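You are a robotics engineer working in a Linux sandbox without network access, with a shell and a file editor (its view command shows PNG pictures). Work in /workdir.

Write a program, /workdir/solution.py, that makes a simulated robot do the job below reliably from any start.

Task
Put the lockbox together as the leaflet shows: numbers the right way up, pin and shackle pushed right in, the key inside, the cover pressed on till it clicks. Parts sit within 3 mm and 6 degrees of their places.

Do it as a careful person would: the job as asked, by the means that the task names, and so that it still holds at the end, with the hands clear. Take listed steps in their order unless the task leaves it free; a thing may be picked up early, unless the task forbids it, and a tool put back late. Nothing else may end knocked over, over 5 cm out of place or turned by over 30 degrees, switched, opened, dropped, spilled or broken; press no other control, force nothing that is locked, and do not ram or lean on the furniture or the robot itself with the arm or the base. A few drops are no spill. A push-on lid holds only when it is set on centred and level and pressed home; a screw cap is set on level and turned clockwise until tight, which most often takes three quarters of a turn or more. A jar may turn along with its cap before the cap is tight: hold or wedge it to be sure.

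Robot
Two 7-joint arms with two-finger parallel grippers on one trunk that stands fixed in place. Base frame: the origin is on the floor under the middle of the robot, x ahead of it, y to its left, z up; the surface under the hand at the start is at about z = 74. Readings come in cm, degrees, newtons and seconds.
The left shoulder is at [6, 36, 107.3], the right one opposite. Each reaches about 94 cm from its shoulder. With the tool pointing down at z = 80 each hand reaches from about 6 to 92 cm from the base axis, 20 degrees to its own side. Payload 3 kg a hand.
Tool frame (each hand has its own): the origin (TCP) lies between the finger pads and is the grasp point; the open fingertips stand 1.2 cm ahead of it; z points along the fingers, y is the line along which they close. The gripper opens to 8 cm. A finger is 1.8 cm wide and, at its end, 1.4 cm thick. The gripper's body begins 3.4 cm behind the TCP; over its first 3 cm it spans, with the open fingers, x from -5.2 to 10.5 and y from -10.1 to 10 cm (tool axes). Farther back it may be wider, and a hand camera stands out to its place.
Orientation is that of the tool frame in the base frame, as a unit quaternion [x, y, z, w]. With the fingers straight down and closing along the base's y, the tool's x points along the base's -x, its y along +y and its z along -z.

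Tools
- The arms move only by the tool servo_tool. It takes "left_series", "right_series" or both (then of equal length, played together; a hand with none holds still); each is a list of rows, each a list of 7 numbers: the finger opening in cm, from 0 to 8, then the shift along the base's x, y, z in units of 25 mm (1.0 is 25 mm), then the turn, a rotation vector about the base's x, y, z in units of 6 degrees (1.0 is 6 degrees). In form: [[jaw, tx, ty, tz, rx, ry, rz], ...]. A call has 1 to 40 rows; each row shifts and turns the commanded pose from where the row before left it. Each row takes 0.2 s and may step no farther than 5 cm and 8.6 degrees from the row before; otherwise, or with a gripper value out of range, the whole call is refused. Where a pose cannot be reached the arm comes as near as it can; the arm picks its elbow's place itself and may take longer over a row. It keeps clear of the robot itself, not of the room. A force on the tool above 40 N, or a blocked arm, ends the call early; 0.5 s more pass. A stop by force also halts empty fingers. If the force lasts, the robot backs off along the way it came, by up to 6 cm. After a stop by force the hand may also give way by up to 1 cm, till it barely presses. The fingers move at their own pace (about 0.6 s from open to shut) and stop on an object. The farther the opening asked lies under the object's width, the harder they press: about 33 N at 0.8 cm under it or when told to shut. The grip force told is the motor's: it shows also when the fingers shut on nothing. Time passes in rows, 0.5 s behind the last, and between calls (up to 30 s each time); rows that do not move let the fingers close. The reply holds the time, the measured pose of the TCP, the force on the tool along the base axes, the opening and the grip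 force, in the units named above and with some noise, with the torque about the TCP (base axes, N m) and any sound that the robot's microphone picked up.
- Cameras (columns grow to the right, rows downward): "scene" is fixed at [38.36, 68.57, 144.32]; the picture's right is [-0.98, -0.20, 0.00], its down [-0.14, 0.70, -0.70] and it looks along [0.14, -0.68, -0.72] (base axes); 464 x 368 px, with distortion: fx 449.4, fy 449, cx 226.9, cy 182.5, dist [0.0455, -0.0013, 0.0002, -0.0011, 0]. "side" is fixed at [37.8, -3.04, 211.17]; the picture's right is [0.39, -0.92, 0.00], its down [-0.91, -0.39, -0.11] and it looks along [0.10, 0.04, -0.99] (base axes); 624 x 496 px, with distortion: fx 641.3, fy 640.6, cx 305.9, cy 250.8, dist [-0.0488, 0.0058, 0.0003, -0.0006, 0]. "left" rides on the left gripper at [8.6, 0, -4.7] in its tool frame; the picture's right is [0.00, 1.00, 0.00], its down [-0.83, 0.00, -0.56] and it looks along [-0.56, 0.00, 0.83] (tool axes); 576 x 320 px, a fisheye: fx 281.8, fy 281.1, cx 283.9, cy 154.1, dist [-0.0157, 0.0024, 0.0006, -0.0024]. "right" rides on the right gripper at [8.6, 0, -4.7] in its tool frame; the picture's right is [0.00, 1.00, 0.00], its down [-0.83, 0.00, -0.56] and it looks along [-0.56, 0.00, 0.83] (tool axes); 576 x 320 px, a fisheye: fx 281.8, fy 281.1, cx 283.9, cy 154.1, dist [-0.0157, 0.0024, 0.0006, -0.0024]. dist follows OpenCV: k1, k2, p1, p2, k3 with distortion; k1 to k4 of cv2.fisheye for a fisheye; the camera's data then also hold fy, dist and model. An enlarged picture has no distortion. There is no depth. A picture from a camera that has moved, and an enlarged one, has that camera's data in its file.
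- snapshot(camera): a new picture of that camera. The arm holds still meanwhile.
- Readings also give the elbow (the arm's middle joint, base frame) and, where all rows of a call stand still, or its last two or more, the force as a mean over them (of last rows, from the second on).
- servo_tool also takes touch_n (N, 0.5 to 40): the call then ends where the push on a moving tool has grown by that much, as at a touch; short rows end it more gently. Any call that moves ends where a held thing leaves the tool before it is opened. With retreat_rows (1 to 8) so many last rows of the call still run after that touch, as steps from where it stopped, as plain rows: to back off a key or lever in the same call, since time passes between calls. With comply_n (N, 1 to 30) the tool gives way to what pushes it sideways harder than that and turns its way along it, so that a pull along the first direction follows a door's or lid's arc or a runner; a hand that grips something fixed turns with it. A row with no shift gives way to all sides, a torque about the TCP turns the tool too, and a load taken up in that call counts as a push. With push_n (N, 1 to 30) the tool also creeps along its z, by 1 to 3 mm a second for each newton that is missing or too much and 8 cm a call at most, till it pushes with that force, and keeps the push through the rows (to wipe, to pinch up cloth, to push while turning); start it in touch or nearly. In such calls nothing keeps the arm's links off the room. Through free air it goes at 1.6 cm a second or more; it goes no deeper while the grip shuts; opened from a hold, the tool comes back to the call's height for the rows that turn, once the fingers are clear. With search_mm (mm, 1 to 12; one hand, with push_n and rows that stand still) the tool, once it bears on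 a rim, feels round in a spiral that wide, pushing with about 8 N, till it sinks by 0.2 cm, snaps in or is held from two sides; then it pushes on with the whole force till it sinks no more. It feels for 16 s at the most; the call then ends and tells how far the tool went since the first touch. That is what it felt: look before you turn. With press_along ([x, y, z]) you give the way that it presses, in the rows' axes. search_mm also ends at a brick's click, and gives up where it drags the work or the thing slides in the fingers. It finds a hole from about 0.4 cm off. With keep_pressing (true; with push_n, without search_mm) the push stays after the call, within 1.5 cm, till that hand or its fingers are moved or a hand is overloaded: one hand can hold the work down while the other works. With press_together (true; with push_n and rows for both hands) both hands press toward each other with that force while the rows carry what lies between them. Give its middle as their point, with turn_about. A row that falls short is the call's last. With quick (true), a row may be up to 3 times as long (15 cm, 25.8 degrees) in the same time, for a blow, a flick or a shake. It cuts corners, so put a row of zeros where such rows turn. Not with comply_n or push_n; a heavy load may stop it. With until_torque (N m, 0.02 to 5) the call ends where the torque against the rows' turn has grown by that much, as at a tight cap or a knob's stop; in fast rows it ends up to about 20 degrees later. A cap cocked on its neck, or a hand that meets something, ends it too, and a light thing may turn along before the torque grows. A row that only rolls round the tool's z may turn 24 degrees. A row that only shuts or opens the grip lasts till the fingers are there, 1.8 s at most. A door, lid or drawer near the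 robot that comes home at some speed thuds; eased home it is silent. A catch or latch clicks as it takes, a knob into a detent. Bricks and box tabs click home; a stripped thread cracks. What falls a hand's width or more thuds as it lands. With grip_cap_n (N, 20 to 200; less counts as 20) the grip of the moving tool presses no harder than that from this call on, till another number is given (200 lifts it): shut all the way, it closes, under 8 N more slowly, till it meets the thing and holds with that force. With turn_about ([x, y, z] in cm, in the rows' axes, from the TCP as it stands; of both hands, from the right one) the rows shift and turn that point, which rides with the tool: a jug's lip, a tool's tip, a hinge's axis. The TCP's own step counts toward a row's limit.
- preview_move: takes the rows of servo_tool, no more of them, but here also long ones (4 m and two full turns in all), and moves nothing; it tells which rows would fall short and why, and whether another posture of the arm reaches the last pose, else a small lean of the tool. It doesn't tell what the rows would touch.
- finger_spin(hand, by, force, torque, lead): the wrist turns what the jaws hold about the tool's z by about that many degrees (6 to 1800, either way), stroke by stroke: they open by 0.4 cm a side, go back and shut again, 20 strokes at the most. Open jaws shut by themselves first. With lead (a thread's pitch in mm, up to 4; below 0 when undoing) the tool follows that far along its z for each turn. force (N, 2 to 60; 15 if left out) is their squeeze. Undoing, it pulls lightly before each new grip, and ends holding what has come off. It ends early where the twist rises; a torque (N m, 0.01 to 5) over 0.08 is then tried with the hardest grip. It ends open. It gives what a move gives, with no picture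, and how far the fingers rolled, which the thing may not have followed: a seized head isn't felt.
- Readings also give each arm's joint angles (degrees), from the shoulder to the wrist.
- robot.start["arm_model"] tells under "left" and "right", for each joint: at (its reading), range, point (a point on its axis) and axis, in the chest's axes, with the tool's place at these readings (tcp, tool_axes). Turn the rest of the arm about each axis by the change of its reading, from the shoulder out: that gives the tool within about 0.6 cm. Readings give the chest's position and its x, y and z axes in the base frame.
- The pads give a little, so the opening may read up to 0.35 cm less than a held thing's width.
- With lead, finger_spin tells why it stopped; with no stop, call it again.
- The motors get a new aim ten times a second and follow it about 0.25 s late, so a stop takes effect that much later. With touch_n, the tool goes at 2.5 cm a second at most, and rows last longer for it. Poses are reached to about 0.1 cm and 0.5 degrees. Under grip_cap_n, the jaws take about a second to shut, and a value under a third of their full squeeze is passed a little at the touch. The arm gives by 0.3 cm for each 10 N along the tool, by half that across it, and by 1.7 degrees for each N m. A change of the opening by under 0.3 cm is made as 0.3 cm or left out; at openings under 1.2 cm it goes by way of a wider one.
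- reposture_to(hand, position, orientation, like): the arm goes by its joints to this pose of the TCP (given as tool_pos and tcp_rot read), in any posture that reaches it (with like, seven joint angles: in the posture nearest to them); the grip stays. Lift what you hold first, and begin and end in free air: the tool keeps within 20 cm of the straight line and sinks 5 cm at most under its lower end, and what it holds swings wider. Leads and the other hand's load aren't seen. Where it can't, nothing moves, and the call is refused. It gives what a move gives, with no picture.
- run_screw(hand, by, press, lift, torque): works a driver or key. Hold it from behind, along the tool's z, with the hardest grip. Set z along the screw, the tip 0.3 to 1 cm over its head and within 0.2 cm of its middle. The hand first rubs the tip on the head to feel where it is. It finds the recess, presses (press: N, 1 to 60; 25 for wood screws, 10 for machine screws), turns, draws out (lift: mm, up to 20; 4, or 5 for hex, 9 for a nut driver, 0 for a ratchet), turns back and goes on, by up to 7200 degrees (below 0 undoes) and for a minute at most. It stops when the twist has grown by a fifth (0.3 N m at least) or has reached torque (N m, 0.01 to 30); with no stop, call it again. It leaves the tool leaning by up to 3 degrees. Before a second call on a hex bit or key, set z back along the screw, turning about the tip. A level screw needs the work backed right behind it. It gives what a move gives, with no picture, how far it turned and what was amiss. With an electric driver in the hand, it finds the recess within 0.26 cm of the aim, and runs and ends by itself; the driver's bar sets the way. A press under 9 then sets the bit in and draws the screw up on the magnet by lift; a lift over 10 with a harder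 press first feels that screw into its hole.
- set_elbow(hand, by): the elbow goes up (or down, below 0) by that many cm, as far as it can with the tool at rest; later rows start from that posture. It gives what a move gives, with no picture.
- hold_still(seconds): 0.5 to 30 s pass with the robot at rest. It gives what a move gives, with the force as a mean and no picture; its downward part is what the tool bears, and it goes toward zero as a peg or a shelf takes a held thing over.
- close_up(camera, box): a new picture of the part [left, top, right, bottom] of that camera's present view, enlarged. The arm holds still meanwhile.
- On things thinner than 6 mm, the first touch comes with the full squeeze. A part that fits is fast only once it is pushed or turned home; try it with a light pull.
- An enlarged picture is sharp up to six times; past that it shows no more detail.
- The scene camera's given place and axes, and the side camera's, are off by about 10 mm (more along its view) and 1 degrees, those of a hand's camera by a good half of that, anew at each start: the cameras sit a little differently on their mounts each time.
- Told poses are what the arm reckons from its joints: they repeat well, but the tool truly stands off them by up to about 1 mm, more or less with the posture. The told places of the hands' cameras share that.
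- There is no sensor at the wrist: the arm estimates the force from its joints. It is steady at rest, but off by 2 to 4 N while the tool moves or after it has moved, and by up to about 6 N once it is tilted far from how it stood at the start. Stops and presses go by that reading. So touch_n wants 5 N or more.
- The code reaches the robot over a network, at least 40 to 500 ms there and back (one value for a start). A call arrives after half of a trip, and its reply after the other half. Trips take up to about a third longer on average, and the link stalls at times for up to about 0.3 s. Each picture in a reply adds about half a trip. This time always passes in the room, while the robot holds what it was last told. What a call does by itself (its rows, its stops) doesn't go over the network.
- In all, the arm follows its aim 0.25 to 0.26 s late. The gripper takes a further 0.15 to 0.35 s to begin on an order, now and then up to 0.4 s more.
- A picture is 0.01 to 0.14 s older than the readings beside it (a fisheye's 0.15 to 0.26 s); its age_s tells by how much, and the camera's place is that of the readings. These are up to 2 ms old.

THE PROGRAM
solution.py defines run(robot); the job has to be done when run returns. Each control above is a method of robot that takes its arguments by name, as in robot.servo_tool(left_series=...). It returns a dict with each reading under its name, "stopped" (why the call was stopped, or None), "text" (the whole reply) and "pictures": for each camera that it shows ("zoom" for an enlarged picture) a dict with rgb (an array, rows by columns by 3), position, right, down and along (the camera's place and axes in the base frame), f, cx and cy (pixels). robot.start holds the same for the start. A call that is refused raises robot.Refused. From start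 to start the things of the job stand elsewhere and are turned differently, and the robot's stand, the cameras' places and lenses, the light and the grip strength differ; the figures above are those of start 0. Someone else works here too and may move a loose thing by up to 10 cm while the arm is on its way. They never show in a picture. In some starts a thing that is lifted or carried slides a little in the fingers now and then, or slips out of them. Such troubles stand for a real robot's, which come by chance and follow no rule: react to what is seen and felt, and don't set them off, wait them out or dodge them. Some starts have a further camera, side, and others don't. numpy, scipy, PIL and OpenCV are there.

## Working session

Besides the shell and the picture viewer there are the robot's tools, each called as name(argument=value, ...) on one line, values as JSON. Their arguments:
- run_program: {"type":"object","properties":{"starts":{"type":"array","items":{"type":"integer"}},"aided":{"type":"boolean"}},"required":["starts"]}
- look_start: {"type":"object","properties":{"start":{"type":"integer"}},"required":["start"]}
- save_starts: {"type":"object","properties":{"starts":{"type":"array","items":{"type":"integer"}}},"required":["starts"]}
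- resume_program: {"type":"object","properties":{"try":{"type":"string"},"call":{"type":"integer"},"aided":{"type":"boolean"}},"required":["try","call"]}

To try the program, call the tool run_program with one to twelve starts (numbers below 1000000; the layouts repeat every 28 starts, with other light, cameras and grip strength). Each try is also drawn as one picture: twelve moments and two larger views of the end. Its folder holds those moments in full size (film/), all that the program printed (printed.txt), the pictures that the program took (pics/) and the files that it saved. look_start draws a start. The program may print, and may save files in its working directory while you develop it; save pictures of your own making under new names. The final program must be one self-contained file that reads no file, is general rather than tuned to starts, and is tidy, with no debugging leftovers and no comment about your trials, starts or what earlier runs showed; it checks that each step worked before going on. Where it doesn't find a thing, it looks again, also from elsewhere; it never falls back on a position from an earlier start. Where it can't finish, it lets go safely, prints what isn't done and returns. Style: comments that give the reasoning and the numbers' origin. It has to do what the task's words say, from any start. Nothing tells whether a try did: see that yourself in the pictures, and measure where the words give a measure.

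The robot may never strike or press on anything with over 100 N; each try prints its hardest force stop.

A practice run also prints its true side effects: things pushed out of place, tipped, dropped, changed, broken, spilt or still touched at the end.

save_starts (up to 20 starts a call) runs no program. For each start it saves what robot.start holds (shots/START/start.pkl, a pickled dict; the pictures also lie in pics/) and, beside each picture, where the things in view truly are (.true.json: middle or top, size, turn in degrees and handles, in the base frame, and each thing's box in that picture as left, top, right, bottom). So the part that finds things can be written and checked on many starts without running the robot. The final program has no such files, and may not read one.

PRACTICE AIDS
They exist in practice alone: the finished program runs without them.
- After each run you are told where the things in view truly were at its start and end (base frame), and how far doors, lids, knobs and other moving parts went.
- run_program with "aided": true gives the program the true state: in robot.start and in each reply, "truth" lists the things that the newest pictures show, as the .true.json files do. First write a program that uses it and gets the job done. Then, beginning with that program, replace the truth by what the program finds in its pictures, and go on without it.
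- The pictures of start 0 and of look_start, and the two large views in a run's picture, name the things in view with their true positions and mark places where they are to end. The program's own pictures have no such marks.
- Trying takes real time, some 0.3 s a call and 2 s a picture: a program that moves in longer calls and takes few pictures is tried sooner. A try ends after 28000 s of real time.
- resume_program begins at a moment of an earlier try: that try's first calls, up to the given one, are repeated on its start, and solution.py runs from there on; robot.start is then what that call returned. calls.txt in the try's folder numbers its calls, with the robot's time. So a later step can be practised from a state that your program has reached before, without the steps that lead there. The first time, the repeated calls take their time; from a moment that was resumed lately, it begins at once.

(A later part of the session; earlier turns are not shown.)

```bash
cd /workdir && cat src/80_job.py
```

```text
# ---------------------------------------------------------------------------
# The job
# ---------------------------------------------------------------------------

TABLE = 74.0  # about; it is felt before anything is measured
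TOUCH = 6.0  # N; the force reading alone wanders by up to 4 N
MOST_MOVES = 60  # the job takes about twelve


class Job:
    def __init__(self, robot):
        self.robot, self.arms = robot, [Arm(robot, "left"), Arm(robot, "right")]
        self.table, self.felt = TABLE, False
        self.scene, self.surveys = None, 0
        self.done = []  # steps that were seen to have worked
        self.doubted = []  # rests and poses for which a close look didn't find what an overview had shown
        self.mishaps = []  # arms and their poses at which something went wrong
        self.handled = set()  # parts that have been lifted, and so may have fallen
        self.searches = Counter()  # how often a step's part has been missed
        self.move, self.G = None, None  # what is in a hand, and how
        self.glare = None  # by how many degrees a held pin seems to slope more than it does
        self.origin = None  # where that can be put back; None while it sticks in the case's wall
        self.parting = []  # a further overview, of where a hand last lost or gave up a part

    def todo(self):
        return [step for step in STEPS if step not in self.done]

    def planner(self):
        return Planner(self.arms, self.scene, self.todo(), self.mishaps)

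    # --- getting about

    def travel(self, arm, goal):
        for other in self.arms:
            if other is not arm or (arm.twist() > 45 and not self.move):
                self.park(other)
        self.cross(arm, goal)

    def park(self, arm):
        if gap(arm.T, arm.standby)[0] > 1:
            try:
                self.cross(arm, arm.standby)
            except NoWay:
                # By its joints the arm swings wide, so it first gets as far from everything as it can.
                arm.move(raised(arm.T, max(0, arm.standby[2, 3] - arm.T[2, 3])))
                arm.move(shift(45 - arm.T[0, 3], 0, 0) @ arm.T)
                arm.unwind()
        if arm.twist() > 25:
            arm.unwind()

    def cross(self, arm, goal):
        """Up, across and down, as low as everything on the way allows."""
        points, carried = np.r_[HAND_POINTS, finger_points(arm.jaw)], []
        if self.move and self.move.arm is arm:
            carried = self.scene.along_with(self.move.thing)
            self.scene.put(self.move.thing, arm.T @ inverse(self.G))
            points = np.r_[points, *(carry(inverse(arm.T) @ t.T, body_points(t.part, 1.0)) for t in carried)]
        heights = self.scene.heights(carried, 1.0) if self.scene else np.full(MAP_SHAPE, self.table)
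        for bends in self.routes(arm, goal, carried):
            # The lowest level clears the case, wherever someone may have pushed it.
            for level in (4.5, 6, 9, 16, 29):
                way = [raised(T, max(0, self.table + level - carry(T, points)[:, 2].min()))
                       for T in (arm.T, *bends, goal)]
                if all(clears(carry(T, points), heights) for a, b in zip(way, way[1:]) for T in arm.path(a, b, 2.0)):
                    if arm.reaches(*way, goal):
                        return arm.go(*way, goal, step=2.0 if carried else 4.0)
                    break
        self.mishaps.append((arm, goal))
        raise NoWay(f"the {arm.name} hand finds no way")

    def routes(self, arm, goal, carried):
        """Lists of poses to go by. A load keeps over bare table where it can: it does no harm there if it falls."""
        if carried:
            poses = [arm.T, *arm.path(arm.T, goal, 1.0)]
            start, end = ((T @ inverse(self.G))[:3, 3] for T in (arm.T, goal))

            def bends(spots):
                gone = np.cumsum(np.linalg.norm(np.diff([start, *spots, end], axis=0)[:, :2], axis=1))
                turned = [poses[round((len(poses) - 1) * length / gone[-1])] for length in gone[:-1]]
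                return [shift(*(spot - (T @ inverse(self.G))[:3, 3])[:2], 0) @ T for spot, T in zip(spots, turned)]

            detours = map(bends, self.scene.detours(carried, start, end))
            yield from itertools.islice((way for way in detours if all(map(arm.comfortable, way))), 0, 12, 3)
        yield []
        # In the middle of its reach an arm has room to turn, away from the leaflet and from the trunk.
        for x in (50, 42):
            yield [shift(x - T[0, 3], 0, 0) @ T for T in (arm.T, goal)]
            yield [shift(x - T[0, 3], 20 * arm.side - T[1, 3], 0) @ T for T in (arm.T, goal)]

    def lower(self, arm, goal, slack, step=0.3, force=TOUCH):
        """Comes down to a pose, feeling its way, and tells whether it got to within slack of it."""
        arm.move(goal, step=step, touch_n=force)
        if self.move and arm.width < self.move.grip.width - 0.3:
            raise Trouble(f"the {self.move.thing.part.name} has slipped")
        return arm.T[2, 3] - goal[2, 3] < slack

    # --- surveying

    def prepare(self):
        for arm in self.arms:
            # The pads need a plain background, and another place gives them another one.
            for place in (arm.standby, shift(8, -12 * arm.side, -4) @ arm.standby):
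                if arm.calibration < 0.5:
                    self.travel(arm, place)
                    arm.calibrate()

    def overview(self, arm, x, y, pitch):
        """A wide picture with the camera 38 cm above the table."""
        arm.jaw = 8.0
        T = hand_pose((x, y, 0), 0, pitch)
        self.travel(arm, raised(T, self.table + 38 - (T @ arm.mount)[2, 3]))
        return arm.look_in((124, 0, 444, 300))

    def survey(self):
        """Maps the table, each time from somewhat other places."""
        left, right = self.arms
        aside = (0, 5, -5)[self.surveys % 3]
        self.surveys += 1
        near, ahead = self.overview(left, 36, aside, 30), self.overview(left, 38, 5, -20)
        places = [(left, 58, 0, 15), (left, 70, 17, 8), (left, 58, 28, 15), (left, 36, 28, 30),
                  (right, 36, -28, 30), (right, 58, -28, 15), (right, 70, -17, 8), *self.parting]
        views = [near]
        for arm, x, y, pitch in places:
            with contextlib.suppress(NoWay):
                views.append(self.overview(arm, x, y + aside, pitch))

        def scene():
            leaflet = find_leaflet(ahead, self.table)
            return Scene(views, leaflet.T if leaflet.score > 0.4 else None,
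                         find_near_edge(near, self.table), self.table)

        before, self.scene = self.scene and self.scene.case, scene()
        if not self.felt:
            self.feel_table(right)
            self.scene = scene()
        self.scene.find([CASE_STANDING], 1, self.doubted)
        case, todo = self.scene.case, self.todo()
        if not case:
            return
        if before and todo == STEPS[-1:] and case.T[:3, 0] @ before.T[:3, 0] < -0.9:
            case.T = case.T @ turn(Z, 180)  # under the cover it looks the same either way round
        for step in self.done:
            self.scene.add(Thing(step.part, None, step.at(case.T)))
        tried = [step for step in todo if step.part is todo[0].part and step.part in self.handled]
        if tried or (todo and self.done):
            self.review(right, tried)
        for part, rests in RESTS.items():
            steps = [step for step in self.todo() if step.part is part]
            # The longer a part is missed, the fainter a likeness is worth a closer look.
            least = LEAST_SCORE * 0.8 ** sum(self.searches[step] for step in steps)
            self.scene.find(rests, len(steps) - len(self.scene.of(part)), self.doubted, least)
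            for thing in self.scene.of(part) if part in self.handled - {COVER} else ():
                if thing.rest.lift is not None and self.scene.wood[footprint(*thing.box(), 1.2)].any():
                    self.inspect(self.arms[int(thing.T[1, 3] < 0)], thing)

    def feel_table(self, arm):
        room = self.scene.room(self.scene.heights())
        spots = level_grid(range(36, 60), range(-30, 5), self.table).reshape(-1, 3)
        T = hand_pose(spots[room[cells(spots)].argmax()] + TIP * Z, 0)
        arm.jaw = 2.0
        self.travel(arm, raised(T, 2.5))
        # Bare fingertips and the table hardly give, so they meet at only 1 mm a second.
        if arm.move(raised(T, -2.5), step=0.02, touch_n=TOUCH):
            self.table = arm.T[2, 3] - TIP
        self.felt = True
        arm.go(raised(arm.T, HOVER))

    def around(self, target, first):
        """Brings a hand's camera over a place, then to two of its sides; it yields the arm each time."""
        heights, sides = self.scene.heights(margin=1.0), []
        for pitch in (28, 8, 8):
            for arm, yaw in itertools.product(sorted(self.arms, key=lambda arm: arm is not first), (0, 90, -90, 180)):
                T = arm.aimed(target[:3, 3], 21, yaw_of(target) + yaw, pitch)
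                if (yaw, pitch) not in sides and has_room(arm, T, 8.0, heights):
                    sides.append((yaw, pitch))
                    arm.jaw = 8.0
                    with contextlib.suppress(NoWay):
                        self.travel(arm, T)
                        yield arm
                        break

    def inspect(self, first, thing):
        """Tells whether a thing that may have fallen by a block lies on the table, or on the block, or leans on it."""
        scene, rest = self.scene, thing.table_rest
        place, reach = pose(thing.T[:3, 3]), np.array([1, 1, 0]) * max(thing.part.high) + (2.5, 2.5, 1.5)
        views = [arm.look(corners(place, -reach, reach)) for arm in self.around(place, first)]
        if len(views) > 1:
            found = measure_fallen(thing.part, scene.on_table(thing.T, rest), views, [scene.case.box()])
            self.believe(thing, found)
            level = scene.on_table(found.T, rest)
            propped = found.T[2, 3] > level[2, 3] + 0.3 or gap(found.T, level)[1] > 8
            thing.T, thing.rest = (found.T, ON_WOOD[thing.part]) if propped else (level, rest)

    def believe(self, thing, found):
        if found.score < thing.part.seen:
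            self.doubted.append((thing.rest, thing.T))
            raise Trouble(f"the {thing.part.name} isn't where it was seen")

    def review(self, first, steps):
        """Sees whether the parts of these steps are in their places, and notes those that got only part way.
        The earlier ones may have been disturbed, so they are looked at too, unless the cover may hide them."""
        case, scene, covered = self.scene.case, self.scene, STEPS[-1] in steps
        steps = steps if covered else steps + self.done
        views, places, screens = {step: [] for step in steps}, {}, []
        for arm in self.around(case.T @ pose(Y), first):
            screens, correction = screens + arm.fingers(), np.eye(4)
            if not covered:
                # Each view is tied to the case, which takes out the errors of arm and camera.
                seen = measure(CASE, case.T, arm.look(corners(*case.box(), 1.0)), 0.6, 4, arm.fingers())
                self.believe(case, seen)
                correction = case.T @ inverse(seen.T)
            for step in list(views):
                ends = [step.at(case.T, offset) for offset in ((0, 0, 0), step.way) if offset is not None]
                margin = 2.5 if step.part is COVER else 0.8
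                view = arm.look(np.concatenate([corners(T, step.part.low, step.part.high, margin) for T in ends]))
                view.camera = correction @ view.camera
                views[step].append(view)
                places[step], home = find_in_case(step, case.T, views[step], screens)
                if home and (step.part is not COVER or any(arm.clicked for arm in self.arms)):
                    del views[step]
            if not views:
                break
        self.done = [step for step in STEPS if step not in views and step in (*self.done, *steps)]
        scene.things = [thing for thing in scene.things if thing.rest]
        for step in self.done:
            scene.add(Thing(step.part, None, step.at(case.T)))
        for step in views:
            if places.get(step) is not None:
                scene.add(Thing(step.part, ON_CASE[step.part], places[step]))

    # --- measuring

    def locate(self, arm, thing, radius, screens=()):
        """Measures a thing from where the hand is. Someone may have moved it since it was last seen."""
        view, screens = arm.look(corners(*thing.box(), radius + 0.4)), [*arm.fingers(), *screens]
        if thing.part is COVER:
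            found = measure_cover(thing.T, [view], screens)
        else:
            loose = thing.rest.lift is None
            found = measure(thing.part, thing.T if loose else self.scene.on_table(thing.T, thing.rest), view,
                            radius, radius * (16 if thing.part is WHEEL else 7),
                            screens + [self.scene.case.box()] * (thing.part is not CASE), LOOSE if loose else FLAT)
        if thing.part is CASE and found.score < 0.75 and found.score < case_reversed(found.T, view, screens):
            found = Fit(found.T, 0.0)
        self.believe(thing, found)
        if not thing.read:
            thing.read = True
            found = found if digits_upright(view, found.T) > 0 else Fit(found.T @ turn(Z, 180), found.score)
        self.scene.put(thing, found.T)

    def locate_case(self, arm):
        part = self.move.thing.part
        held = arm.T @ inverse(self.G), part.low, (*part.high[:2], 0.35) if part is COVER else part.high
        self.locate(arm, self.scene.case, 0.75, [held])
        return self.scene.case.T

    def check_hold(self, arm):
        """Measures how the part sits in the fingers; it may have slid between the pads."""
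        part, grip = self.move.thing.part, self.move.grip
        if abs(arm.width - grip.width) > 0.3:
            raise Trouble(f"the {part.name} has slipped")
        view = arm.look(corners(arm.T @ inverse(self.G), part.low, part.high, 1.0))
        found = measure_held(part, arm.T @ turn(Y, self.glare or 0) @ inverse(self.G), view, arm.fingers())
        if found.score < part.seen:
            raise Trouble(f"the {part.name} isn't in the fingers as it was taken")
        if part is PIN and self.glare is None:
            # Only the rod's thickness in the picture tells its slope, and glare adds to that. It takes
            # a knock to turn the pin in the fingers, so at first it slopes as it did when it was taken.
            self.glare = rotation_vector(inverse(arm.T) @ found.T @ grip.G)[1]
        self.G = inverse(found.T) @ arm.T @ turn(Y, self.glare or 0)
        distance, angle = gap(self.G, grip.G)
        ends = corners(np.eye(4), part.low, part.high)
        sunk = abs((carry(inverse(self.G), ends) - carry(inverse(grip.G), ends))[:, 2]).max()
        # The fingertips reach only 0.3 cm beyond the middle of the shackle's rod,
        # and pass only 0.3 cm from the wheel in the next cradle.
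        if (distance > 0.9 or angle > 9 or (part is SHACKLE and sunk > 0.3)
                or (part is WHEEL and (abs(self.G[0, 3]) > 0.24 or angle > 4))):
            raise Trouble(f"the {part.name} has slid far in the fingers")
        # One camera judges the height of a thin part less well than the table did that it was taken from.
        if part in (PIN, SHACKLE) and sunk < 0.22:
            self.G = grip.G @ inverse(as_pose(as_six(inverse(self.G) @ grip.G) * (1, 1, 0, 0, 0, 1)))

    # --- taking and setting down

    def approach(self, move):
        hover = raised(move.thing.T @ move.grip.G, HOVER)
        move.arm.jaw = move.grip.opening
        distance, angle = gap(move.arm.T, hover)
        if distance > 1.5 or angle > 10 or abs(move.arm.width - move.arm.jaw) > 0.2 or not move.thing.read:
            self.travel(move.arm, hover)
            self.locate(move.arm, move.thing, 1.05)

    def take(self, move):
        arm, thing, grip = move.arm, move.thing, move.grip
        planned = thing.T @ grip.G
        self.approach(move)
        if not arm.reaches(raised(thing.T @ grip.G, 3.2), thing.T @ grip.G):
            self.mishaps.append((arm, planned))
            raise NoWay(f"the {thing.part.name} is out of the {arm.name} hand's reach")
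        # A last look with the fingertips just above the part, where the camera errs least.
        arm.go(raised(thing.T @ grip.G, 3.2), step=2.0)
        self.locate(arm, thing, 0.3)
        goal = thing.T @ grip.G
        arm.go(raised(goal, 3.1), step=0.5)
        if not self.lower(arm, goal, 0.25, 0.4):
            self.mishaps.append((arm, goal))
            raise Trouble(f"the fingers were stopped on their way to the {thing.part.name}")
        arm.set_jaw(grip.width - 1 if grip.width > 1.5 else 0)  # 0.8 cm under its width gives the full squeeze
        if abs(arm.width - grip.width) > 0.3:
            self.mishaps.append((arm, goal))
            arm.set_jaw(grip.opening)
            raise Trouble(f"the fingers didn't close on the {thing.part.name} as they should")
        # The pads centre the part, but its height in them is what the hand had reached.
        self.G = inverse(thing.T) @ raised(goal, arm.T[2, 3] - goal[2, 3])
        self.move, self.origin, self.glare = move._replace(grip=replace(grip, G=self.G)), thing.T, None
        self.handled.add(thing.part)
        if thing.rest in (ON_CASE[PIN], ON_CASE[SHACKLE]):
            self.unstick(arm, next(step for step in STEPS if step.part is thing.part))
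        if self.move:
            arm.go(raised(arm.T, 2.5), step=0.7)

    def unstick(self, arm, step):
        """Levels a part that hangs in its hole. Near home it is pushed on and let go, or else pulled clear."""
        C, out = self.scene.case.T, unit(step.way)
        depth = carry(inverse(C), self.origin[:3, 3]) @ out - step.home[:3, 3] @ out
        self.origin = None
        arm.go(step.at(C, depth * out) @ self.G, step=0.3)
        if self.move.place is None and depth < 1.5 and self.slide_home(arm, step):
            return self.let_go(self.move.grip.opening)
        start = step.at(self.scene.case.T, step.way + out)
        arm.go(start @ self.G, step=0.4)
        self.origin = self.scene.on_table(start, ON_TABLE[step.part])

    def set_down(self, place):
        arm, thing = self.move.arm, self.move.thing
        self.travel(arm, raised(place @ self.G, 5))
        if not self.lower(arm, raised(place @ self.G, -0.3 if thing.part is COVER else -0.05), 0.8):
            self.mishaps.append((arm, place @ self.G))
            raise Trouble(f"something is in the way of the {thing.part.name}")
        self.scene.put(thing, place)
        self.let_go(self.move.grip.opening)

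    def relocate(self, move):
        thing = move.thing
        stood_up = thing.flat
        self.take(move)
        self.set_down(move.place)
        thing.rest, thing.read = ON_TABLE[thing.part], thing.read and not stood_up
        self.scene.put(thing, self.scene.on_table(thing.T, thing.rest))

    def drag(self, move):
        """The pads hold a part better than the table does, so it goes along under them."""
        arm, start = move.arm, move.thing.T @ move.grip.G
        arm.jaw = 0.0
        self.travel(arm, raised(start, 4))
        if not self.lower(arm, raised(start, -0.8), 1.3):
            self.mishaps.append((arm, start))
            raise Trouble(f"the fingers were stopped on their way to the {move.thing.part.name}")
        self.handled.add(move.thing.part)
        arm.move(pose((move.place - move.thing.T)[:3, 3]) @ arm.T, step=0.3, push_n=TOUCH)
        arm.go(raised(arm.T, 4), step=0.6)
        self.survey()

    def let_go(self, opening):
        arm, self.move = self.move.arm, None
        arm.set_jaw(opening)
        arm.go(raised(arm.T, 3.2), step=0.6)

    # --- the steps

    def install(self, step, move):
        arm, thing = move.arm, move.thing
        self.take(move)
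        offsets = [np.zeros(3), *(sign * feeler for feeler in step.feelers for sign in (1, -1))]
        while self.move:
            # Each push that misses takes the case along a little.
            if not offsets or not self.scene.bears(self.scene.case.T, step):
                raise Trouble(f"the {step.name} doesn't go in")
            # Part and case are measured from one pose, so that the camera's errors mostly cancel.
            self.travel(arm, step.station(self.scene.case.T, self.G) @ self.G)
            self.check_hold(arm)
            (self.put_in if step.way is None else self.push_in)(arm, step, self.locate_case(arm) @ pose(offsets.pop(0)))
        thing.rest, thing.T = None, step.at(self.scene.case.T)
        expected = [*self.done, step]
        self.review(arm, [step])
        for each in expected:
            if each not in self.done:
                raise Trouble(f"the {each.name} isn't in its place")

    def put_in(self, arm, step, C):
        home, over = step.at(C) @ self.G, step.at(C, step.over) @ self.G
        arm.go(over, step=1.5)
        if step.part is WHEEL:
            placed, opening = self.seat(arm, raised(home, 0.05)), 3.3  # the compartment leaves no room to open wider
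        elif step.part is KEY:
            # The fingers don't fit into the pocket, so the key falls its last 1.4 cm.
            placed, opening = self.lower(arm, raised(home, 1.45), 0.3), 3.2
        else:
            placed, opening = self.press_on(arm, home), 3.0
        if placed:
            self.let_go(opening)
        else:
            arm.go(over, step=0.6)

    def seat(self, arm, home):
        """On a wheel's last centimetre its cradle centres it, which may take more than a touch."""
        self.lower(arm, home, 0.3)
        height = arm.T[2, 3] - home[2, 3]
        return height < 0.3 or (height < 1.1 and self.lower(arm, home, 0.3, 0.15, 2 * TOUCH))

    def push_in(self, arm, step, C):
        start = step.at(C, step.way) @ self.G
        arm.go(raised(start, 3), step=1.5)
        if self.lower(arm, start, 0.3, 0.5):
            arm.go(start, step=0.3)
            origin, self.origin = self.origin, None
            if self.slide_home(arm, step):
                return self.let_go(self.move.grip.opening)
            out = C[:3, :3] @ unit(step.way)
            arm.go(pose(out * ((start - arm.T)[:3, 3] @ out + 0.3)) @ arm.T, step=0.4)
            self.origin = origin

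    def slide_home(self, arm, step):
        """Pushes in strokes. The case slides at about 5 N, too little to feel, so it is watched instead:
        it has to stay put until the part is home, and then go along with it."""
        case = self.scene.case
        out = case.T[:3, :3] @ unit(step.way)

        def depth(along=out):
            return (arm.T @ inverse(self.G) - step.at(case.T))[:3, 3] @ along

        # The camera sees nothing ahead of itself, so the first stroke takes it at least 1.2 cm over the wall.
        before_wall = (carry(inverse(case.T) @ arm.T, arm.mount[:3, 3]) - CASE.high) @ unit(step.way)
        for count, stroke in enumerate((max(1.7, before_wall + 1.2), 2.2, 2.2, 3, 3)):
            last = depth() < stroke
            before, stroke = depth(), depth() + 0.4 if last else stroke
            # Once its tip is in, a part that is held too high would lift the case and carry it along.
            sink = 0.7 * max(depth(Z), 0) if count else 0
            arm.move(pose(-out * stroke - sink * Z) @ arm.T, step=0.2, touch_n=15)
            view = arm.look(corners(*case.box(), 1.0))
            slid = measure_slide(case.T, view, -out, np.arange(-0.3, stroke + 0.3, 0.05), arm.fingers())
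            if slid.score < 0.28:  # bare table gives up to 0.24: the tip has met the wall and pushed it out of sight
                self.scene.put(case, pose(out * (depth() - before + 0.5)) @ case.T)
                return False
            self.scene.put(case, slid.T)
            if last or depth() > before - stroke + 0.5:
                return depth() < 0.35
        return False

    def press_on(self, arm, home):
        """Chamfers under the cover centre it from 1.5 cm above home on, which takes more than a touch. Its catches
        then snap at 18 to 30 N; the robot stops by itself at 40. After each stop the hand eases off."""
        for each in self.arms:
            each.clicked = False
        arm.go(raised(home, 1.8), step=0.5)
        for force in (15, 25, 31, 35):
            arm.move(raised(home, -1.2), step=0.1, touch_n=force)
            if arm.clicked or arm.T[2, 3] - home[2, 3] > 0.75:
                break
        if arm.clicked:
            arm.move(raised(arm.T, 0.1), step=0.1)
        return arm.clicked

    # --- all of it

    def advance(self):
        """Makes one move toward the next step, and tells whether it is worth going on."""
        step = self.todo()[0]
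        if self.scene.case and self.leans_on_case(step.part) and self.move_aside(self.scene.case):
            self.survey()
            return True
        if not self.scene.case or not self.scene.of(step.part):
            return self.look_for(step)
        move = self.planner().next_move()
        if not move:
            print(f"there is no way to get at the {step.name}; looking again")
            self.doubted += [(thing.rest, thing.T) for thing in self.scene.of(step.part)]
            return self.look_for(step)
        if move.grip.width and not move.thing.read:
            self.approach(move)
        elif move.place is None:
            self.install(step, move)
        elif move.grip.width:
            self.relocate(move)
        else:
            self.drag(move)
        return True

    def look_for(self, step):
        """Looks again, from elsewhere and with the things moved aside that a part may lean on or lie under."""
        hiders = [None, *((CASE, COVER) if step.part in self.handled else (COVER, CASE)), None, COVER, None]
        if self.searches[step] == len(hiders):
            print(f"the {step.name if self.scene.case else 'case'} is nowhere that a hand could take it")
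            return False
        for thing in self.scene.of(hiders[self.searches[step]]) if self.scene.case else ():
            self.move_aside(thing)
        self.searches[step] += 1
        self.survey()
        return True

    def leans_on_case(self, part):
        """A fallen part that was seen by the case, but doesn't fit there from close by, is likely to lean on it."""
        near = footprint(*self.scene.case.box(), 2.5)
        return part in self.handled and any(rest.part is part and near[cells(T[:3, 3])] for rest, T in self.doubted)

    def move_aside(self, thing):
        move, near = self.planner().aside(thing), footprint(*thing.box(), 2.5)
        if move:
            self.relocate(move)
            self.doubted = [(rest, T) for rest, T in self.doubted if not near[cells(T[:3, 3])]]
        return move is not None

    def holding(self):
        arm = self.move.arm
        return arm.width > arm.jaw + 0.2 and not arm.lost()

    def withdraw(self):
        """Puts back what is still held, or else down where it is, and lifts the hands clear."""
        if self.move and self.origin is not None and self.holding():
            with contextlib.suppress(Trouble):
                self.set_down(self.origin)
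        if self.move:
            arm, grip, aloft = self.move.arm, self.move.grip, self.origin is not None and self.holding()
            self.move, self.parting = None, [(arm, np.clip(arm.T[0, 3], 36, 70), arm.T[1, 3], 25)]
            if aloft and abs(arm.force[2]) < TOUCH:
                arm.move(raised(arm.T, self.table - arm.T[2, 3]), step=0.3, touch_n=TOUCH)
            arm.set_jaw(min(grip.opening, grip.width + 0.35))
        for arm in self.arms:
            if arm.T[2, 3] < self.table + 10:
                arm.move(raised(arm.T, self.table + 10 - arm.T[2, 3]), step=0.8)

    def work(self):
        surveyed = False
        for _ in range(MOST_MOVES):
            try:
                if not surveyed:
                    self.withdraw()
                    self.prepare()
                    self.survey()
                    surveyed = True
                if not (self.todo() and self.advance()):
                    break
            except (Trouble, self.robot.Refused) as trouble:
                print(f"{trouble}; looking again")
                surveyed = False
        for finish in (self.withdraw, *(functools.partial(self.park, arm) for arm in self.arms)):
            with contextlib.suppress(Trouble, self.robot.Refused):
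                finish()


def run(robot):
    job = Job(robot)
    job.work()
    print("not done: " + ", ".join(step.name for step in job.todo()) if job.todo() else "the lockbox is together")
```

```bash
cd /workdir && ./build.sh dbg.py && cat show.sh brief.sh && cat src/40_arm.py
```

```text
2274 solution.py
#!/bin/bash
# show.sh run [from to]
awk -F'[][]' -v a=${2:-0} -v b=${3:-99999} '$2>=a && $2<=b' runs/$1/dbg.txt | grep -v "${X:-measure \|lowered\|digits\|taken\|force on the tool changed\|slide [01]\|REVIEW}" | sed 's/; the commanded pose.*//; s/; another posture.*/ (other posture)/; s/(1 is at the shoulder)//; s/hand would fall short: row[^(]*//' | cut -c1-${W:-150}
#!/bin/bash
X="measure \|held .* \[\|digits\|taken\|slide [01]\|REVIEW\|unwound\|review.*True\|review.*False\|lowered\|force on the tool changed\| cal \|slide_home True\|press_on True" W=${W:-175} ./show.sh "$@" | uniq -f2


# ---------------------------------------------------------------------------
# One arm and its camera
# ---------------------------------------------------------------------------

DOWN = turn(Y, 180)  # fingers down, closing along the base's y, camera on the robot's side
ROW_CM, ROW_DEGREES, MOST_ROWS = 2.5, 6.0, 40  # units and length of a servo_tool call


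class Trouble(Exception):
    """A step did not go as it should."""


class NoWay(Trouble):
    """A hand can't get to a pose; it has not moved."""


def hand_pose(place, yaw, pitch=0.0):
    """Fingers down, turned by yaw; a positive pitch leans the wrist away from the camera's side."""
    return pose(place) @ turn(Z, yaw) @ turn(Y, pitch) @ DOWN


def lean_and_yaw(T):
    """Splits a tool's orientation into a lean from the vertical and a turn about it."""
    axis = np.cross(-Z, T[:3, 2])
    lean = unit(axis) * math.degrees(math.atan2(np.linalg.norm(axis), -T[2, 2]))
    return lean, yaw_of(turn(lean, -1) @ T @ DOWN)


class Arm:
    def __init__(self, robot, name):
        self.robot, self.name = robot, name
        self.side = 1 if name == "left" else -1
        start = robot.start
        self.shoulder = np.add(start["chest position"], start["arm_model"][name]["point"][0])
        self.lens = start["pictures"][name]
        self.read(start)
        # The camera's pose on the tool: at first as it is told, which is some millimetres off.
        u, _, vt = np.linalg.svd(np.array([self.lens[axis] for axis in ("right", "down", "along")]).T)
        self.mount = self.told_mount = inverse(self.T) @ pose(self.lens["position"], u @ vt)
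        self.calibration = 0.0  # the score of the fit that gave the mount
        self.jaw = float(np.clip(self.width, 0, 8))
        self.clicked = False  # whether catches were heard to snap while it moved
        self.standby = hand_pose((33, 46 * self.side, 104), 0)  # beside the work, out of the other arm's way

    def read(self, reply):
        mine = {key[len(self.name) + 1:]: v for key, v in reply.items() if key.startswith(self.name + "_")}
        self.T = pose(mine["tool_pos"], Rotation.from_quat(mine["tcp_rot"]).as_matrix())
        self.width, self.force, self.joints = mine["width"], np.array(mine["force"]), mine["joint angles"]
        self.reply = reply

    # --- moving

    def wind(self, T):
        """About where the last joint stands at a pose; it goes from -119 to 209 on this scale."""
        x, y = T[:2, 3] - self.shoulder[:2]
        return (self.side * (math.degrees(math.atan2(y, x)) - lean_and_yaw(T)[1]) + 135) % 360 - 135

    def stretch(self, T):
        """Distance from the shoulder to the wrist, which lies 21 cm behind the TCP and 8.8 cm aside."""
        flange = T[:3, 3] - 21 * T[:3, 2] - self.shoulder
        return np.linalg.norm(flange - 8.8 * unit(flange - T[:3, 2] * (flange @ T[:3, 2])))

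    def comfortable(self, T):
        # Upper arm and forearm are 71.9 cm long together.
        return -107 < self.wind(T) < 197 and 24 < self.stretch(T) < 70.5

    def path(self, A, B, step):
        """Poses along the straight way from A to B, turning the way that the last joint allows."""
        (lean_a, yaw_a), (lean_b, yaw_b) = lean_and_yaw(A), lean_and_yaw(B)
        rough = self.side * (self.wind(A) - self.wind(B))
        spin = (yaw_b - yaw_a - rough + 180) % 360 - 180 + rough
        count = max(1, math.ceil(gap(A, B)[0] / step),
                    math.ceil((abs(spin) + np.linalg.norm(lean_b - lean_a)) / min(8.0, 4 * step)))
        return [pose(A[:3, 3] + s * (B[:3, 3] - A[:3, 3])) @ turn(lean_a + s * (lean_b - lean_a))
                @ turn(Z, yaw_a + s * spin) @ DOWN for s in np.arange(1, count + 1) / count]

    def through(self, goals, step):
        poses = [self.T]
        for goal in goals:
            poses += self.path(poses[-1], goal, step)
        return poses

    def rows(self, poses):
        return [[self.jaw, *((B[:3, 3] - A[:3, 3]) / ROW_CM).tolist(),
                 *(rotation_vector(B @ inverse(A)) / ROW_DEGREES).tolist()]
                for A, B in zip(poses, poses[1:])]

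    def reaches(self, *goals):
        """Whether the robot expects to get through these poses, the other arm standing as it does."""
        poses = self.through(goals, 4.0)
        poses = poses[:-1:math.ceil(len(poses) / (MOST_ROWS - 1))] + poses[-1:]
        try:
            return "fall short" not in self.robot.preview_move(**{self.name + "_series": self.rows(poses)})["text"]
        except self.robot.Refused:
            return False

    def send(self, rows, **options):
        """Runs the rows and tells why they were stopped, if they were."""
        for first in range(0, len(rows), MOST_ROWS):
            series = {self.name + "_series": rows[first:first + MOST_ROWS]}
            self.read(self.robot.servo_tool(**series, **options))
            self.clicked |= "snap" in self.reply["text"]
            if self.lost():
                raise Trouble(f"the {self.name} hand has lost what it held")
            if self.reply["stopped"]:
                break
        return self.reply["stopped"]

    def lost(self):
        return "left the tool" in (self.reply.get("stopped") or "")

    def move(self, *goals, step=4.0, **options):
        # The still row at the end lets the arm catch up before it is read.
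        return self.send(self.rows(self.through(goals, step) + [goals[-1]]), **options)

    def go(self, *goals, step=4.0):
        """Moves through free air and ends exactly at the last goal."""
        stopped = self.move(*goals, step=step)
        for _ in range(2):
            distance, angle = gap(self.T, goals[-1])
            if stopped or (distance < 0.05 and angle < 0.3):
                break
            stopped = self.move(goals[-1], step=min(step, 1.0))
        if stopped or gap(self.T, goals[-1])[0] > 0.5:
            raise Trouble(f"the {self.name} hand didn't get where it was sent ({stopped or 'out of reach'})")

    def twist(self):
        """Straight moves wind the first and the third joint up against each other, a little more each time."""
        return abs(self.joints[2])

    def unwind(self):
        self.read(self.robot.reposture_to(
            hand=self.name, position=self.standby[:3, 3].tolist(), like=[0, -45, 0, 160, 0, 60, 0],
            orientation=Rotation.from_matrix(self.standby[:3, :3]).as_quat().tolist()))

    def set_jaw(self, width, **options):
        self.jaw = float(width)
        self.send(self.rows([self.T] * 3), **options)

    # --- looking

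    def fingers(self):
        return [(self.T, *box) for box in finger_boxes(self.width)]

    def look(self, points):
        """An enlarged picture that shows these points, as far as the camera sees them."""
        seen = carry(inverse(self.T @ self.mount), points)
        off_axis = np.arctan2(np.linalg.norm(seen[:, :2], axis=1), seen[:, 2])
        pixels = unit(seen[:, :2]) * off_axis[:, None] * self.lens["f"] + (self.lens["cx"], self.lens["cy"])
        size = np.array(self.lens["rgb"].shape[1::-1])
        # An enlargement is sharp up to six times, so a smaller box gains nothing.
        half = np.clip(np.ptp(pixels, axis=0) / 2, size[0] / 12, 170)
        half = np.minimum(half, size / 2)
        middle = np.clip((pixels.min(0) + pixels.max(0)) / 2, half, size - half)
        return self.look_in(np.r_[middle - half, middle + half])

    def look_in(self, box):
        reply = self.robot.close_up(camera=self.name, box=[int(v) for v in box])
        return View(reply["pictures"]["zoom"], self.T, self.mount)

    def calibrate(self):
        """Finds the camera's true place in the hand from the finger pads, seen at two openings."""
        views, models = [], []
        for width in (8.0, 2.5):
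            self.set_jaw(width)
            for side in (1, -1):
                view = self.look(corners(self.T @ shift(0, side * (width / 2 + 0.6), 0), -np.ones(3), np.ones(3), 0.7))
                view.camera = self.told_mount
                views.append(view)
                models.append(pad_edges(self.width))
        rough = search(models, np.eye(4), views, grid((1.8, 0.15), (1.5, 0.15), (1.8, 0.15), 0, 0, 0), blur=0.12).T
        pads = fit(models, rough, views, (1, 1, 1, 0.6, 0.6, 0.6), reach=0.15)
        pads = fit(models, pads.T, views, (1, 1, 1, 0.6, 0.6, 0.6), reach=0.05, prior=rough)
        if pads.score > self.calibration:
            self.mount, self.calibration = inverse(pads.T) @ self.told_mount, pads.score

    def aimed(self, target, distance, yaw, pitch=0.0):
        """The tool's pose that has the target in the middle of the picture."""
        T = hand_pose((0, 0, 0), yaw, pitch)
        return pose(target - carry(T @ self.mount, Z * distance)) @ T
```

run_program(starts=[140,133,136,120])

```text
start 140: the program ran to its end; ended at 1719 s after 1173 calls; force stops 0; side effects: none; picture: runs/056_start140/film.png
truly, at the start (base frame, cm): lockbox case middle [60.7, 0.2, 75.9], turned 89.0 degrees; number wheel middle [49.8, -18.0, 75.5], turned -166.0 degrees; number wheel middle [44.5, -7.4, 75.5], turned -142.0 degrees; number wheel middle [57.9, 15.0, 75.5], turned -71.0 degrees; axle pin middle [59.7, -18.5, 75.5], turned -91.0 degrees; steel shackle middle [76.9, -18.9, 76.2], turned -68.0 degrees; door key middle [45.2, 4.3, 74.5], turned 174.0 degrees; lockbox cover middle [53.1, 33.0, 76.2], turned -178.0 degrees; leaflet middle [85.3, 12.0, 87.3], turned -89.0 degrees; cover rest block middle [54.1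, 27.2, 75.2], turned -91.0 degrees; wheel holder middle [62.6, -14.4, 74.8], turned -91.0 degrees; shackle block middle [75.6, -19.4, 74.9], turned -68.0 degrees
truly, at the end (base frame, cm): lockbox case middle [42.2, -4.4, 75.9], turned 75.0 degrees; number wheel middle [42.4, -2.6, 76.8], turned 75.0 degrees; number wheel middle [42.0, -4.4, 76.8], turned 75.0 degrees; number wheel middle [41.5, -6.0, 76.8], turned 75.0 degrees; axle pin middle [42.2, -3.4, 76.9], turned 75.0 degrees; steel shackle middle [34.0, -2.2, 76.0], turned 75.0 degrees; door key middle [47.3, -5.7, 76.5], turned 75.0 degrees; lockbox cover middle [42.2, -4.4, 77.9], turned 75.0 degrees; cover rest block middle [54.1, 27.2, 75.2], turned -91.0 degrees
the pin doesn't go in; looking again
the right hand has lost what it held; looking again
the left hand has lost what it held; looking again
the right hand has lost what it held; looking again
the right hand has lost what it held; looking again
the shackle isn't in the fingers as it was taken; looking again
the lockbox is together

start 133: the program ran to its end; ended at 690 s after 389 calls; force stops 0; side effects: none; picture: runs/056_start133/film.png
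truly, at the start (base frame, cm): lockbox case middle [60.6, -7.0, 75.9], turned 103.0 degrees; number wheel middle [76.3, 7.0, 75.5], turned -135.0 degrees; number wheel middle [74.0, -3.6, 75.5], turned -120.0 degrees; number wheel middle [50.2, -21.9, 75.5], turned 152.0 degrees; axle pin middle [64.4, -32.8, 75.5], turned -86.0 degrees; steel shackle middle [83.4, -14.7, 76.2], turned -57.0 degrees; door key middle [66.4, 5.1, 74.5], turned -31.0 degrees; lockbox cover middle [75.5, 29.2, 75.2], turned 85.0 degrees; wheel holder middle [66.9, -28.5, 74.8], turned -86.0 degrees; cover rest block middle [72.0, 19.0, 75.2], turned -90.0 degrees
truly, at the end (base frame, cm): lockbox case middle [60.9, -7.3, 75.9], turned 103.0 degrees; number wheel middle [60.3, -5.7, 76.8], turned 103.0 degrees; number wheel middle [60.7, -7.4, 76.8], turned 103.0 degrees; number wheel middle [61.1, -9.1, 76.8], turned 103.0 degrees; axle pin middle [60.4, -6.5, 76.9], turned 103.0 degrees; steel shackle middle [52.6, -9.3, 76.0], turned 103.0 degrees; door key middle [65.8, -6.0, 76.5], turned 103.0 degrees; lockbox cover middle [60.9, -7.3, 77.9], turned 103.0 degrees
the lockbox is together

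start 136: the program ran to its end; ended at 4223 s after 2992 calls; force stops 0; side effects: none; picture: runs/056_start136/film.png
truly, at the start (base frame, cm): lockbox case middle [54.8, 1.9, 75.9], turned 129.0 degrees; number wheel middle [74.5, 8.5, 75.5], turned -174.0 degrees; number wheel middle [47.7, -25.3, 75.5], turned -91.0 degrees; number wheel middle [78.9, -27.2, 75.5], turned 169.0 degrees; axle pin middle [72.2, -39.9, 74.5], turned 166.0 degrees; steel shackle middle [79.3, -18.1, 76.2], turned -116.0 degrees; door key middle [77.0, -3.0, 74.5], turned -48.0 degrees; lockbox cover middle [80.1, 20.2, 76.2], turned -160.0 degrees; wheel holder middle [66.0, -25.0, 74.8], turned -90.0 degrees; cover rest block middle [75.6, 15.2, 75.2], turned -78.0 degrees; shackle block middle [78.1, -17.5, 74.9], turned -116.0 degrees
truly, at the end (base frame, cm): lockbox case middle [44.0, 0.0, 75.9], turned -65.0 degrees; number wheel middle [44.1, 0.1, 76.8], turned -65.0 degrees; number wheel middle [43.4, 1.6, 76.9], turned -65.0 degrees; number wheel middle [76.2, -26.2, 74.6], turned -58.0 degrees; axle pin middle [72.2, -39.9, 74.5], turned 166.0 degrees; steel shackle middle [79.3, -18.1, 76.2], turned -116.0 degrees; door key middle [77.0, -3.0, 74.5], turned -48.0 degrees; lockbox cover middle [46.0, 30.1, 75.2], turned 159.0 degrees
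the right hand has lost what it held; looking again
there is no way to get at the wheel 3; looking again
there is no way to get at the wheel 3; looking again
the wheel isn't where it was seen; looking again
there is no way to get at the wheel 3; looking again
the left hand has lost what it held; looking again
the left hand has lost what it held; looking again
the wheel isn't where it was seen; looking again
there is no way to get at the wheel 3; looking again
the wheel isn't where it was seen; looking again
the wheel isn't where it was seen; looking again
the wheel isn't where it was seen; looking again
the wheel isn't where it was seen; looking again
the wheel isn't where it was seen; looking again
the wheel isn't where it was seen; looking again
the wheel isn't where it was seen; looking again
the wheel isn't where it was seen; looking again
the fingers were stopped on their way to the case; looking again
the wheel isn't where it was seen; looking again
the wheel isn't where it was seen; looking again
the wheel isn't where it was seen; looking again
the wheel isn't where it was seen; looking again
the wheel isn't where it was seen; looking again
the wheel isn't where it was seen; looking again
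the wheel isn't where it was seen; looking again
the wheel isn't where it was seen; looking again
not done: wheel 3, pin, shackle, key, cover

start 120: the program ran to its end; ended at 1159 s after 700 calls; force stops 0; side effects: none; picture: runs/056_start120/film.png
truly, at the start (base frame, cm): lockbox case middle [75.0, -3.7, 75.9], turned 161.0 degrees; number wheel middle [65.0, 7.7, 75.5], turned 150.0 degrees; number wheel middle [82.3, -31.7, 75.5], turned -41.0 degrees; number wheel middle [62.8, -9.9, 75.5], turned -122.0 degrees; axle pin middle [68.0, -37.6, 74.5], turned 156.0 degrees; steel shackle middle [87.4, -21.3, 76.2], turned -86.0 degrees; door key middle [72.6, 9.4, 74.5], turned -21.0 degrees; lockbox cover middle [69.4, 26.1, 76.5], turned 123.0 degrees; cover rest block middle [66.6, 22.6, 75.2], turned -97.0 degrees; wheel holder middle [66.0, -25.0, 74.8], turned -90.0 degrees
truly, at the end (base frame, cm): lockbox case middle [43.9, 0.4, 75.9], turned -167.0 degrees; number wheel middle [44.0, 0.2, 76.9], turned -167.0 degrees; number wheel middle [42.2, -0.2, 76.8], turned -167.0 degrees; number wheel middle [45.7, 0.6, 76.9], turned -167.0 degrees; axle pin middle [43.1, 0.1, 76.9], turned -167.0 degrees; steel shackle middle [45.7, -7.8, 76.0], turned -167.0 degrees; door key middle [42.7, 5.3, 76.5], turned -167.0 degrees; lockbox cover middle [43.9, 0.4, 77.9], turned -167.0 degrees
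the case isn't where it was seen; looking again
the right hand has lost what it held; looking again
the left hand has lost what it held; looking again
the lockbox is together
```

```bash
cd /workdir && ./brief.sh 056_start136 | cut -c1-200 | head -120
```

```text
[79] 105s table 74.000 [ 1.9 -1.1 -0.4]
[79] 105s SURVEY case(54.9 1.9 129) cover(80.1 20.1 -159) key(76.9 -3.0 -48) pin(72.2 -39.9 165) shackle(79.5 -18.2 -116) wheel(78.8 -27.2 170) wheel(74.5 8.6 10) wheel(47.7 -
[79] 105s PLAN wheel 1 : wheel at [ 47.7 -25.2] 86, right arm, cost 0.4 (grip 0 lean 0) 
[84] 141s PLAN wheel 1 : wheel at [ 47.7 -25.2] -91, right arm, cost 0.4 (grip 0 lean 0) 
[119] 189s PLAN wheel 2 : wheel at [ 78.8 -27.2] 170, right arm, cost 0.6 (grip 0 lean 0) 
[124] 198s PLAN wheel 2 : wheel at [ 78.9 -27.2] 168, right arm, cost 0.6 (grip 0 lean 0) 
[138] 214s !! the right hand has lost what it held; looking again
[231] 349s   FALLEN wheel 0.66 3 [ 73.54 -21.68  74.62] [89.  0.] off [ 0.15 -0.05  0.02]
[250] 380s   FALLEN wheel 0.66 3 [74.49  8.55 75.54] [0. 0.] off [ 0.03 -0.05 -0.01]
[250] 380s SURVEY case(54.8 2.0 129) cover(80.1 20.2 -159) key(77.0 -3.0 -48) pin(72.1 -39.9 165) shackle(79.5 -18.1 -116) wheel(73.5 -21.7 0) wheel(74.5 8.5 6)
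[250] 380s PLAN wheel 2 : wheel at [ 73.5 -21.7] 0, right arm, cost -1.2 (grip 0 lean 0) -> [ 76.54 -27.68] 0
[353] 543s   FALLEN wheel 0.69 3 [74.48  8.54 75.52] [0. 1.] off [-0.01 -0.06 -0.03]
[353] 543s SURVEY case(54.8 1.9 129) cover(80.2 20.2 -159) key(76.9 -3.1 -48) pin(72.1 -40.0 165) shackle(79.4 -18.2 -116) wheel(76.1 -26.2 -19) wheel(74.5 8.5 6)
[353] 543s PLAN wheel 2 : wheel at [74.5  8.5] 6, left arm, cost 0.4 (grip 0 lean 0) -> [78.48  5.54] 6
[434] 638s SURVEY case(54.8 2.0 129) cover(80.1 20.2 -159) key(77.0 -3.0 -48) pin(72.3 -39.9 165) shackle(79.6 -18.1 -116) wheel(76.0 -26.2 -33) wheel(78.4 6.5 10)
[434] 638s PLAN wheel 2 : wheel at [78.4  6.5] 10, left arm, cost 0.6 (grip 0 lean 0) 
[444] 681s PLAN wheel 2 : wheel at [78.4  6.4] -173, left arm, cost 0.6 (grip 0 lean 0) 
[481] 730s PLAN wheel 3 : none
[481] 730s !! there is no way to get at the wheel 3; looking again
[567] 834s SURVEY case(54.8 2.0 129) cover(80.1 20.2 -159) key(76.9 -3.0 -48) pin(72.2 -39.9 165) shackle(79.4 -18.1 -116) wheel(76.0 -26.2 -50)
[567] 834s PLAN wheel 3 : none
[567] 834s !! there is no way to get at the wheel 3; looking again
[669] 984s SURVEY case(42.0 6.0 -50) cover(80.1 20.1 -159) key(76.9 -3.1 -48) pin(72.1 -39.9 165) shackle(79.5 -18.1 -116) wheel(76.3 -26.2 141)
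[669] 984s PLAN wheel 3 : wheel at [ 76.3 -26.2] 141, right arm, cost 0.4 (grip 0 lean 0) 
[674] 1012s !! the wheel isn't where it was seen; looking again
[753] 1101s SURVEY case(42.0 5.9 -50) cover(80.2 20.2 -159) key(77.0 -3.1 -48) pin(72.1 -39.9 165) shackle(79.5 -18.1 -116) wheel(76.1 -26.2 -48)
[753] 1101s PLAN wheel 3 : none
[753] 1101s !! there is no way to get at the wheel 3; looking again
[775] 1151s !! the left hand has lost what it held; looking again
[865] 1255s SURVEY case(42.1 6.0 -50) cover(61.3 28.9 -110) key(76.9 -3.0 -48) pin(72.2 -39.9 165) shackle(79.5 -18.1 -116) wheel(63.2 32.8 68)
[865] 1255s PLAN wheel 3 : cover at [61.3 28.9] -110, left arm, cost 0.3 (grip 0 lean 4) -> [46. 30.] 159
[883] 1295s !! the left hand has lost what it held; looking again
[965] 1392s SURVEY case(42.1 6.0 -50) cover(61.4 28.9 -110) key(76.9 -3.1 -48) pin(72.2 -39.9 165) shackle(79.4 -18.1 -116) wheel(76.3 -26.2 141)
[965] 1392s PLAN wheel 3 : wheel at [ 76.3 -26.2] 141, right arm, cost 0.4 (grip 0 lean 0) 
[974] 1424s !! the wheel isn't where it was seen; looking again
[1063] 1528s SURVEY case(42.1 6.0 -50) cover(61.4 28.9 -110) key(77.0 -3.1 -48) pin(72.1 -39.9 165) shackle(79.4 -18.1 -116) wheel(76.0 -26.2 -42)
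[1063] 1528s PLAN wheel 3 : none
[1063] 1528s !! there is no way to get at the wheel 3; looking again
[1197] 1737s   FALLEN wheel 0.20 3 [78.12 19.56 75.33] [-9. -1.] off [-0.32 -0.73 -0.22]
[1197] 1737s !! the wheel isn't where it was seen; looking again
[1304] 1886s   FALLEN wheel 0.29 3 [ 75.17 -19.18  75.05] [-31.  -3.] off [ 0.45  0.98 -0.5 ]
[1304] 1886s !! the wheel isn't where it was seen; looking again
[1388] 1987s SURVEY case(42.1 6.0 -50) cover(46.0 30.0 158) key(77.0 -3.1 -48) pin(72.2 -39.9 165) shackle(79.5 -18.1 -116) wheel(76.2 -26.3 129)
[1388] 1987s PLAN wheel 3 : wheel at [ 76.2 -26.3] 129, right arm, cost 0.4 (grip 0 lean 0) 
[1391] 2010s !! the wheel isn't where it was seen; looking again
[1499] 2156s   FALLEN wheel 0.18 3 [ 67.78 -20.12  76.5 ] [-31.  -2.] off [ 1.74 -2.86  0.95]
[1499] 2156s !! the wheel isn't where it was seen; looking again
[1610] 2310s   FALLEN wheel 0.25 3 [ 76.93 -19.91  75.56] [-21.   0.] off [-0.56  1.01  0.01]
[1610] 2310s !! the wheel isn't where it was seen; looking again
[1739] 2486s   FALLEN wheel 0.33 3 [ 65.33 -32.7   76.95] [7. 0.] off [-2.3   0.06  1.4 ]
[1739] 2486s !! the wheel isn't where it was seen; looking again
[1836] 2615s   FALLEN wheel 0.21 3 [ 68.27 -19.73  73.93] [-6.  1.] off [-0.42 -1.51 -1.62]
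[1836] 2615s !! the wheel isn't where it was seen; looking again
[1919] 2703s SURVEY case(42.1 5.9 -50) cover(46.1 30.1 158) key(77.0 -3.1 -48) pin(72.2 -39.9 165) shackle(79.5 -18.1 -116) wheel(47.6 5.6 129)
[1919] 2703s PLAN wheel 3 : case at [42.1  5.9] -50, right arm, cost 0.3 (grip 0 lean 0) -> [42. -2.] 39
[1942] 2756s PLAN wheel 3 : wheel at [47.6  5.6] 129, left arm, cost 0.0 (grip 0 lean 0) 
[1952] 2778s !! the wheel isn't where it was seen; looking again
[2030] 2864s SURVEY case(42.1 -2.2 39) cover(46.1 30.1 158) key(76.9 -3.0 -48) pin(72.2 -39.9 165) shackle(79.4 -18.2 -116) wheel(42.7 2.9 38)
[2030] 2864s PLAN wheel 3 : case at [42.1 -2.2] 39, left arm, cost 0.4 (grip 0 lean 0) -> [42. -6.] 69
[2048] 2904s !! the fingers were stopped on their way to the case; looking again
[2136] 3006s SURVEY case(42.1 -2.3 39) cover(46.1 30.1 158) key(76.9 -3.0 -48) pin(72.2 -39.9 165) shackle(79.4 -18.1 -116) wheel(44.5 1.3 37)
[2136] 3006s PLAN wheel 3 : case at [42.1 -2.3] 39, left arm, cost 3.5 (grip 3 lean 0) -> [40. -6.] 54
[2164] 3064s PLAN wheel 3 : wheel at [44.5  1.3] 37, left arm, cost 0.0 (grip 0 lean 0) 
[2169] 3070s !! the wheel isn't where it was seen; looking again
[2255] 3169s SURVEY case(39.9 -6.1 54) cover(46.0 30.2 158) key(77.0 -3.1 -48) pin(72.1 -39.9 165) shackle(79.4 -18.1 -116) wheel(42.8 -3.2 50)
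[2255] 3169s PLAN wheel 3 : case at [39.9 -6.1] 54, left arm, cost 2.8 (grip 2 lean 0) -> [46.  6.] -125
[2385] 3362s SURVEY case(56.0 14.0 -125) cover(46.0 30.0 158) key(77.0 -3.0 -48) pin(72.2 -40.0 165) shackle(79.5 -18.2 -116) wheel(64.3 13.4 30)
[2385] 3362s PLAN wheel 3 : case at [56. 14.] -125, left arm, cost 0.0 (grip 0 lean 0) -> [44.  0.] -65
[2414] 3420s PLAN wheel 3 : wheel at [64.3 13.4] 30, left arm, cost 0.2 (grip 0 lean 0) 
[2419] 3424s !! the wheel isn't where it was seen; looking again
[2505] 3542s   FALLEN wheel 0.22 3 [ 65.09 -18.45  76.44] [1. 0.] off [ 1.71 -0.23  0.89]
[2505] 3542s !! the wheel isn't where it was seen; looking again
[2608] 3693s   FALLEN wheel 0.18 3 [74.98 19.6  75.1 ] [21.  1.] off [-0.88 -1.26 -0.45]
[2608] 3693s !! the wheel isn't where it was seen; looking again
[2702] 3819s   FALLEN wheel 0.16 3 [ 75.71 -14.39  76.42] [-13.   3.] off [-0.65 -0.53  0.87]
[2702] 3819s !! the wheel isn't where it was seen; looking again
[2802] 3960s   FALLEN wheel 0.30 3 [72.06 10.41 75.12] [-3.  0.] off [ 0.52 -0.34 -0.43]
[2802] 3960s !! the wheel isn't where it was seen; looking again
[2882] 4052s SURVEY case(44.0 -0.0 -65) cover(46.0 30.1 158) key(77.2 -3.1 -47) pin(72.1 -39.9 165) shackle(79.4 -18.1 -116) wheel(52.6 0.2 -1)
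[2882] 4052s PLAN wheel 3 : wheel at [52.6  0.2] -1, left arm, cost 0.1 (grip 0 lean 0) 
[2892] 4086s !! the wheel isn't where it was seen; looking again
[2988] 4216s   FALLEN wheel 0.27 3 [70.27 18.07 75.19] [3. 0.] off [ 0.2  -0.34 -0.36]
[2988] 4216s !! the wheel isn't where it was seen; looking again
[2992] 4223s !! not done: wheel 3, pin, shackle, key, cover
[2992] 4223s real 2282s pics 595
```

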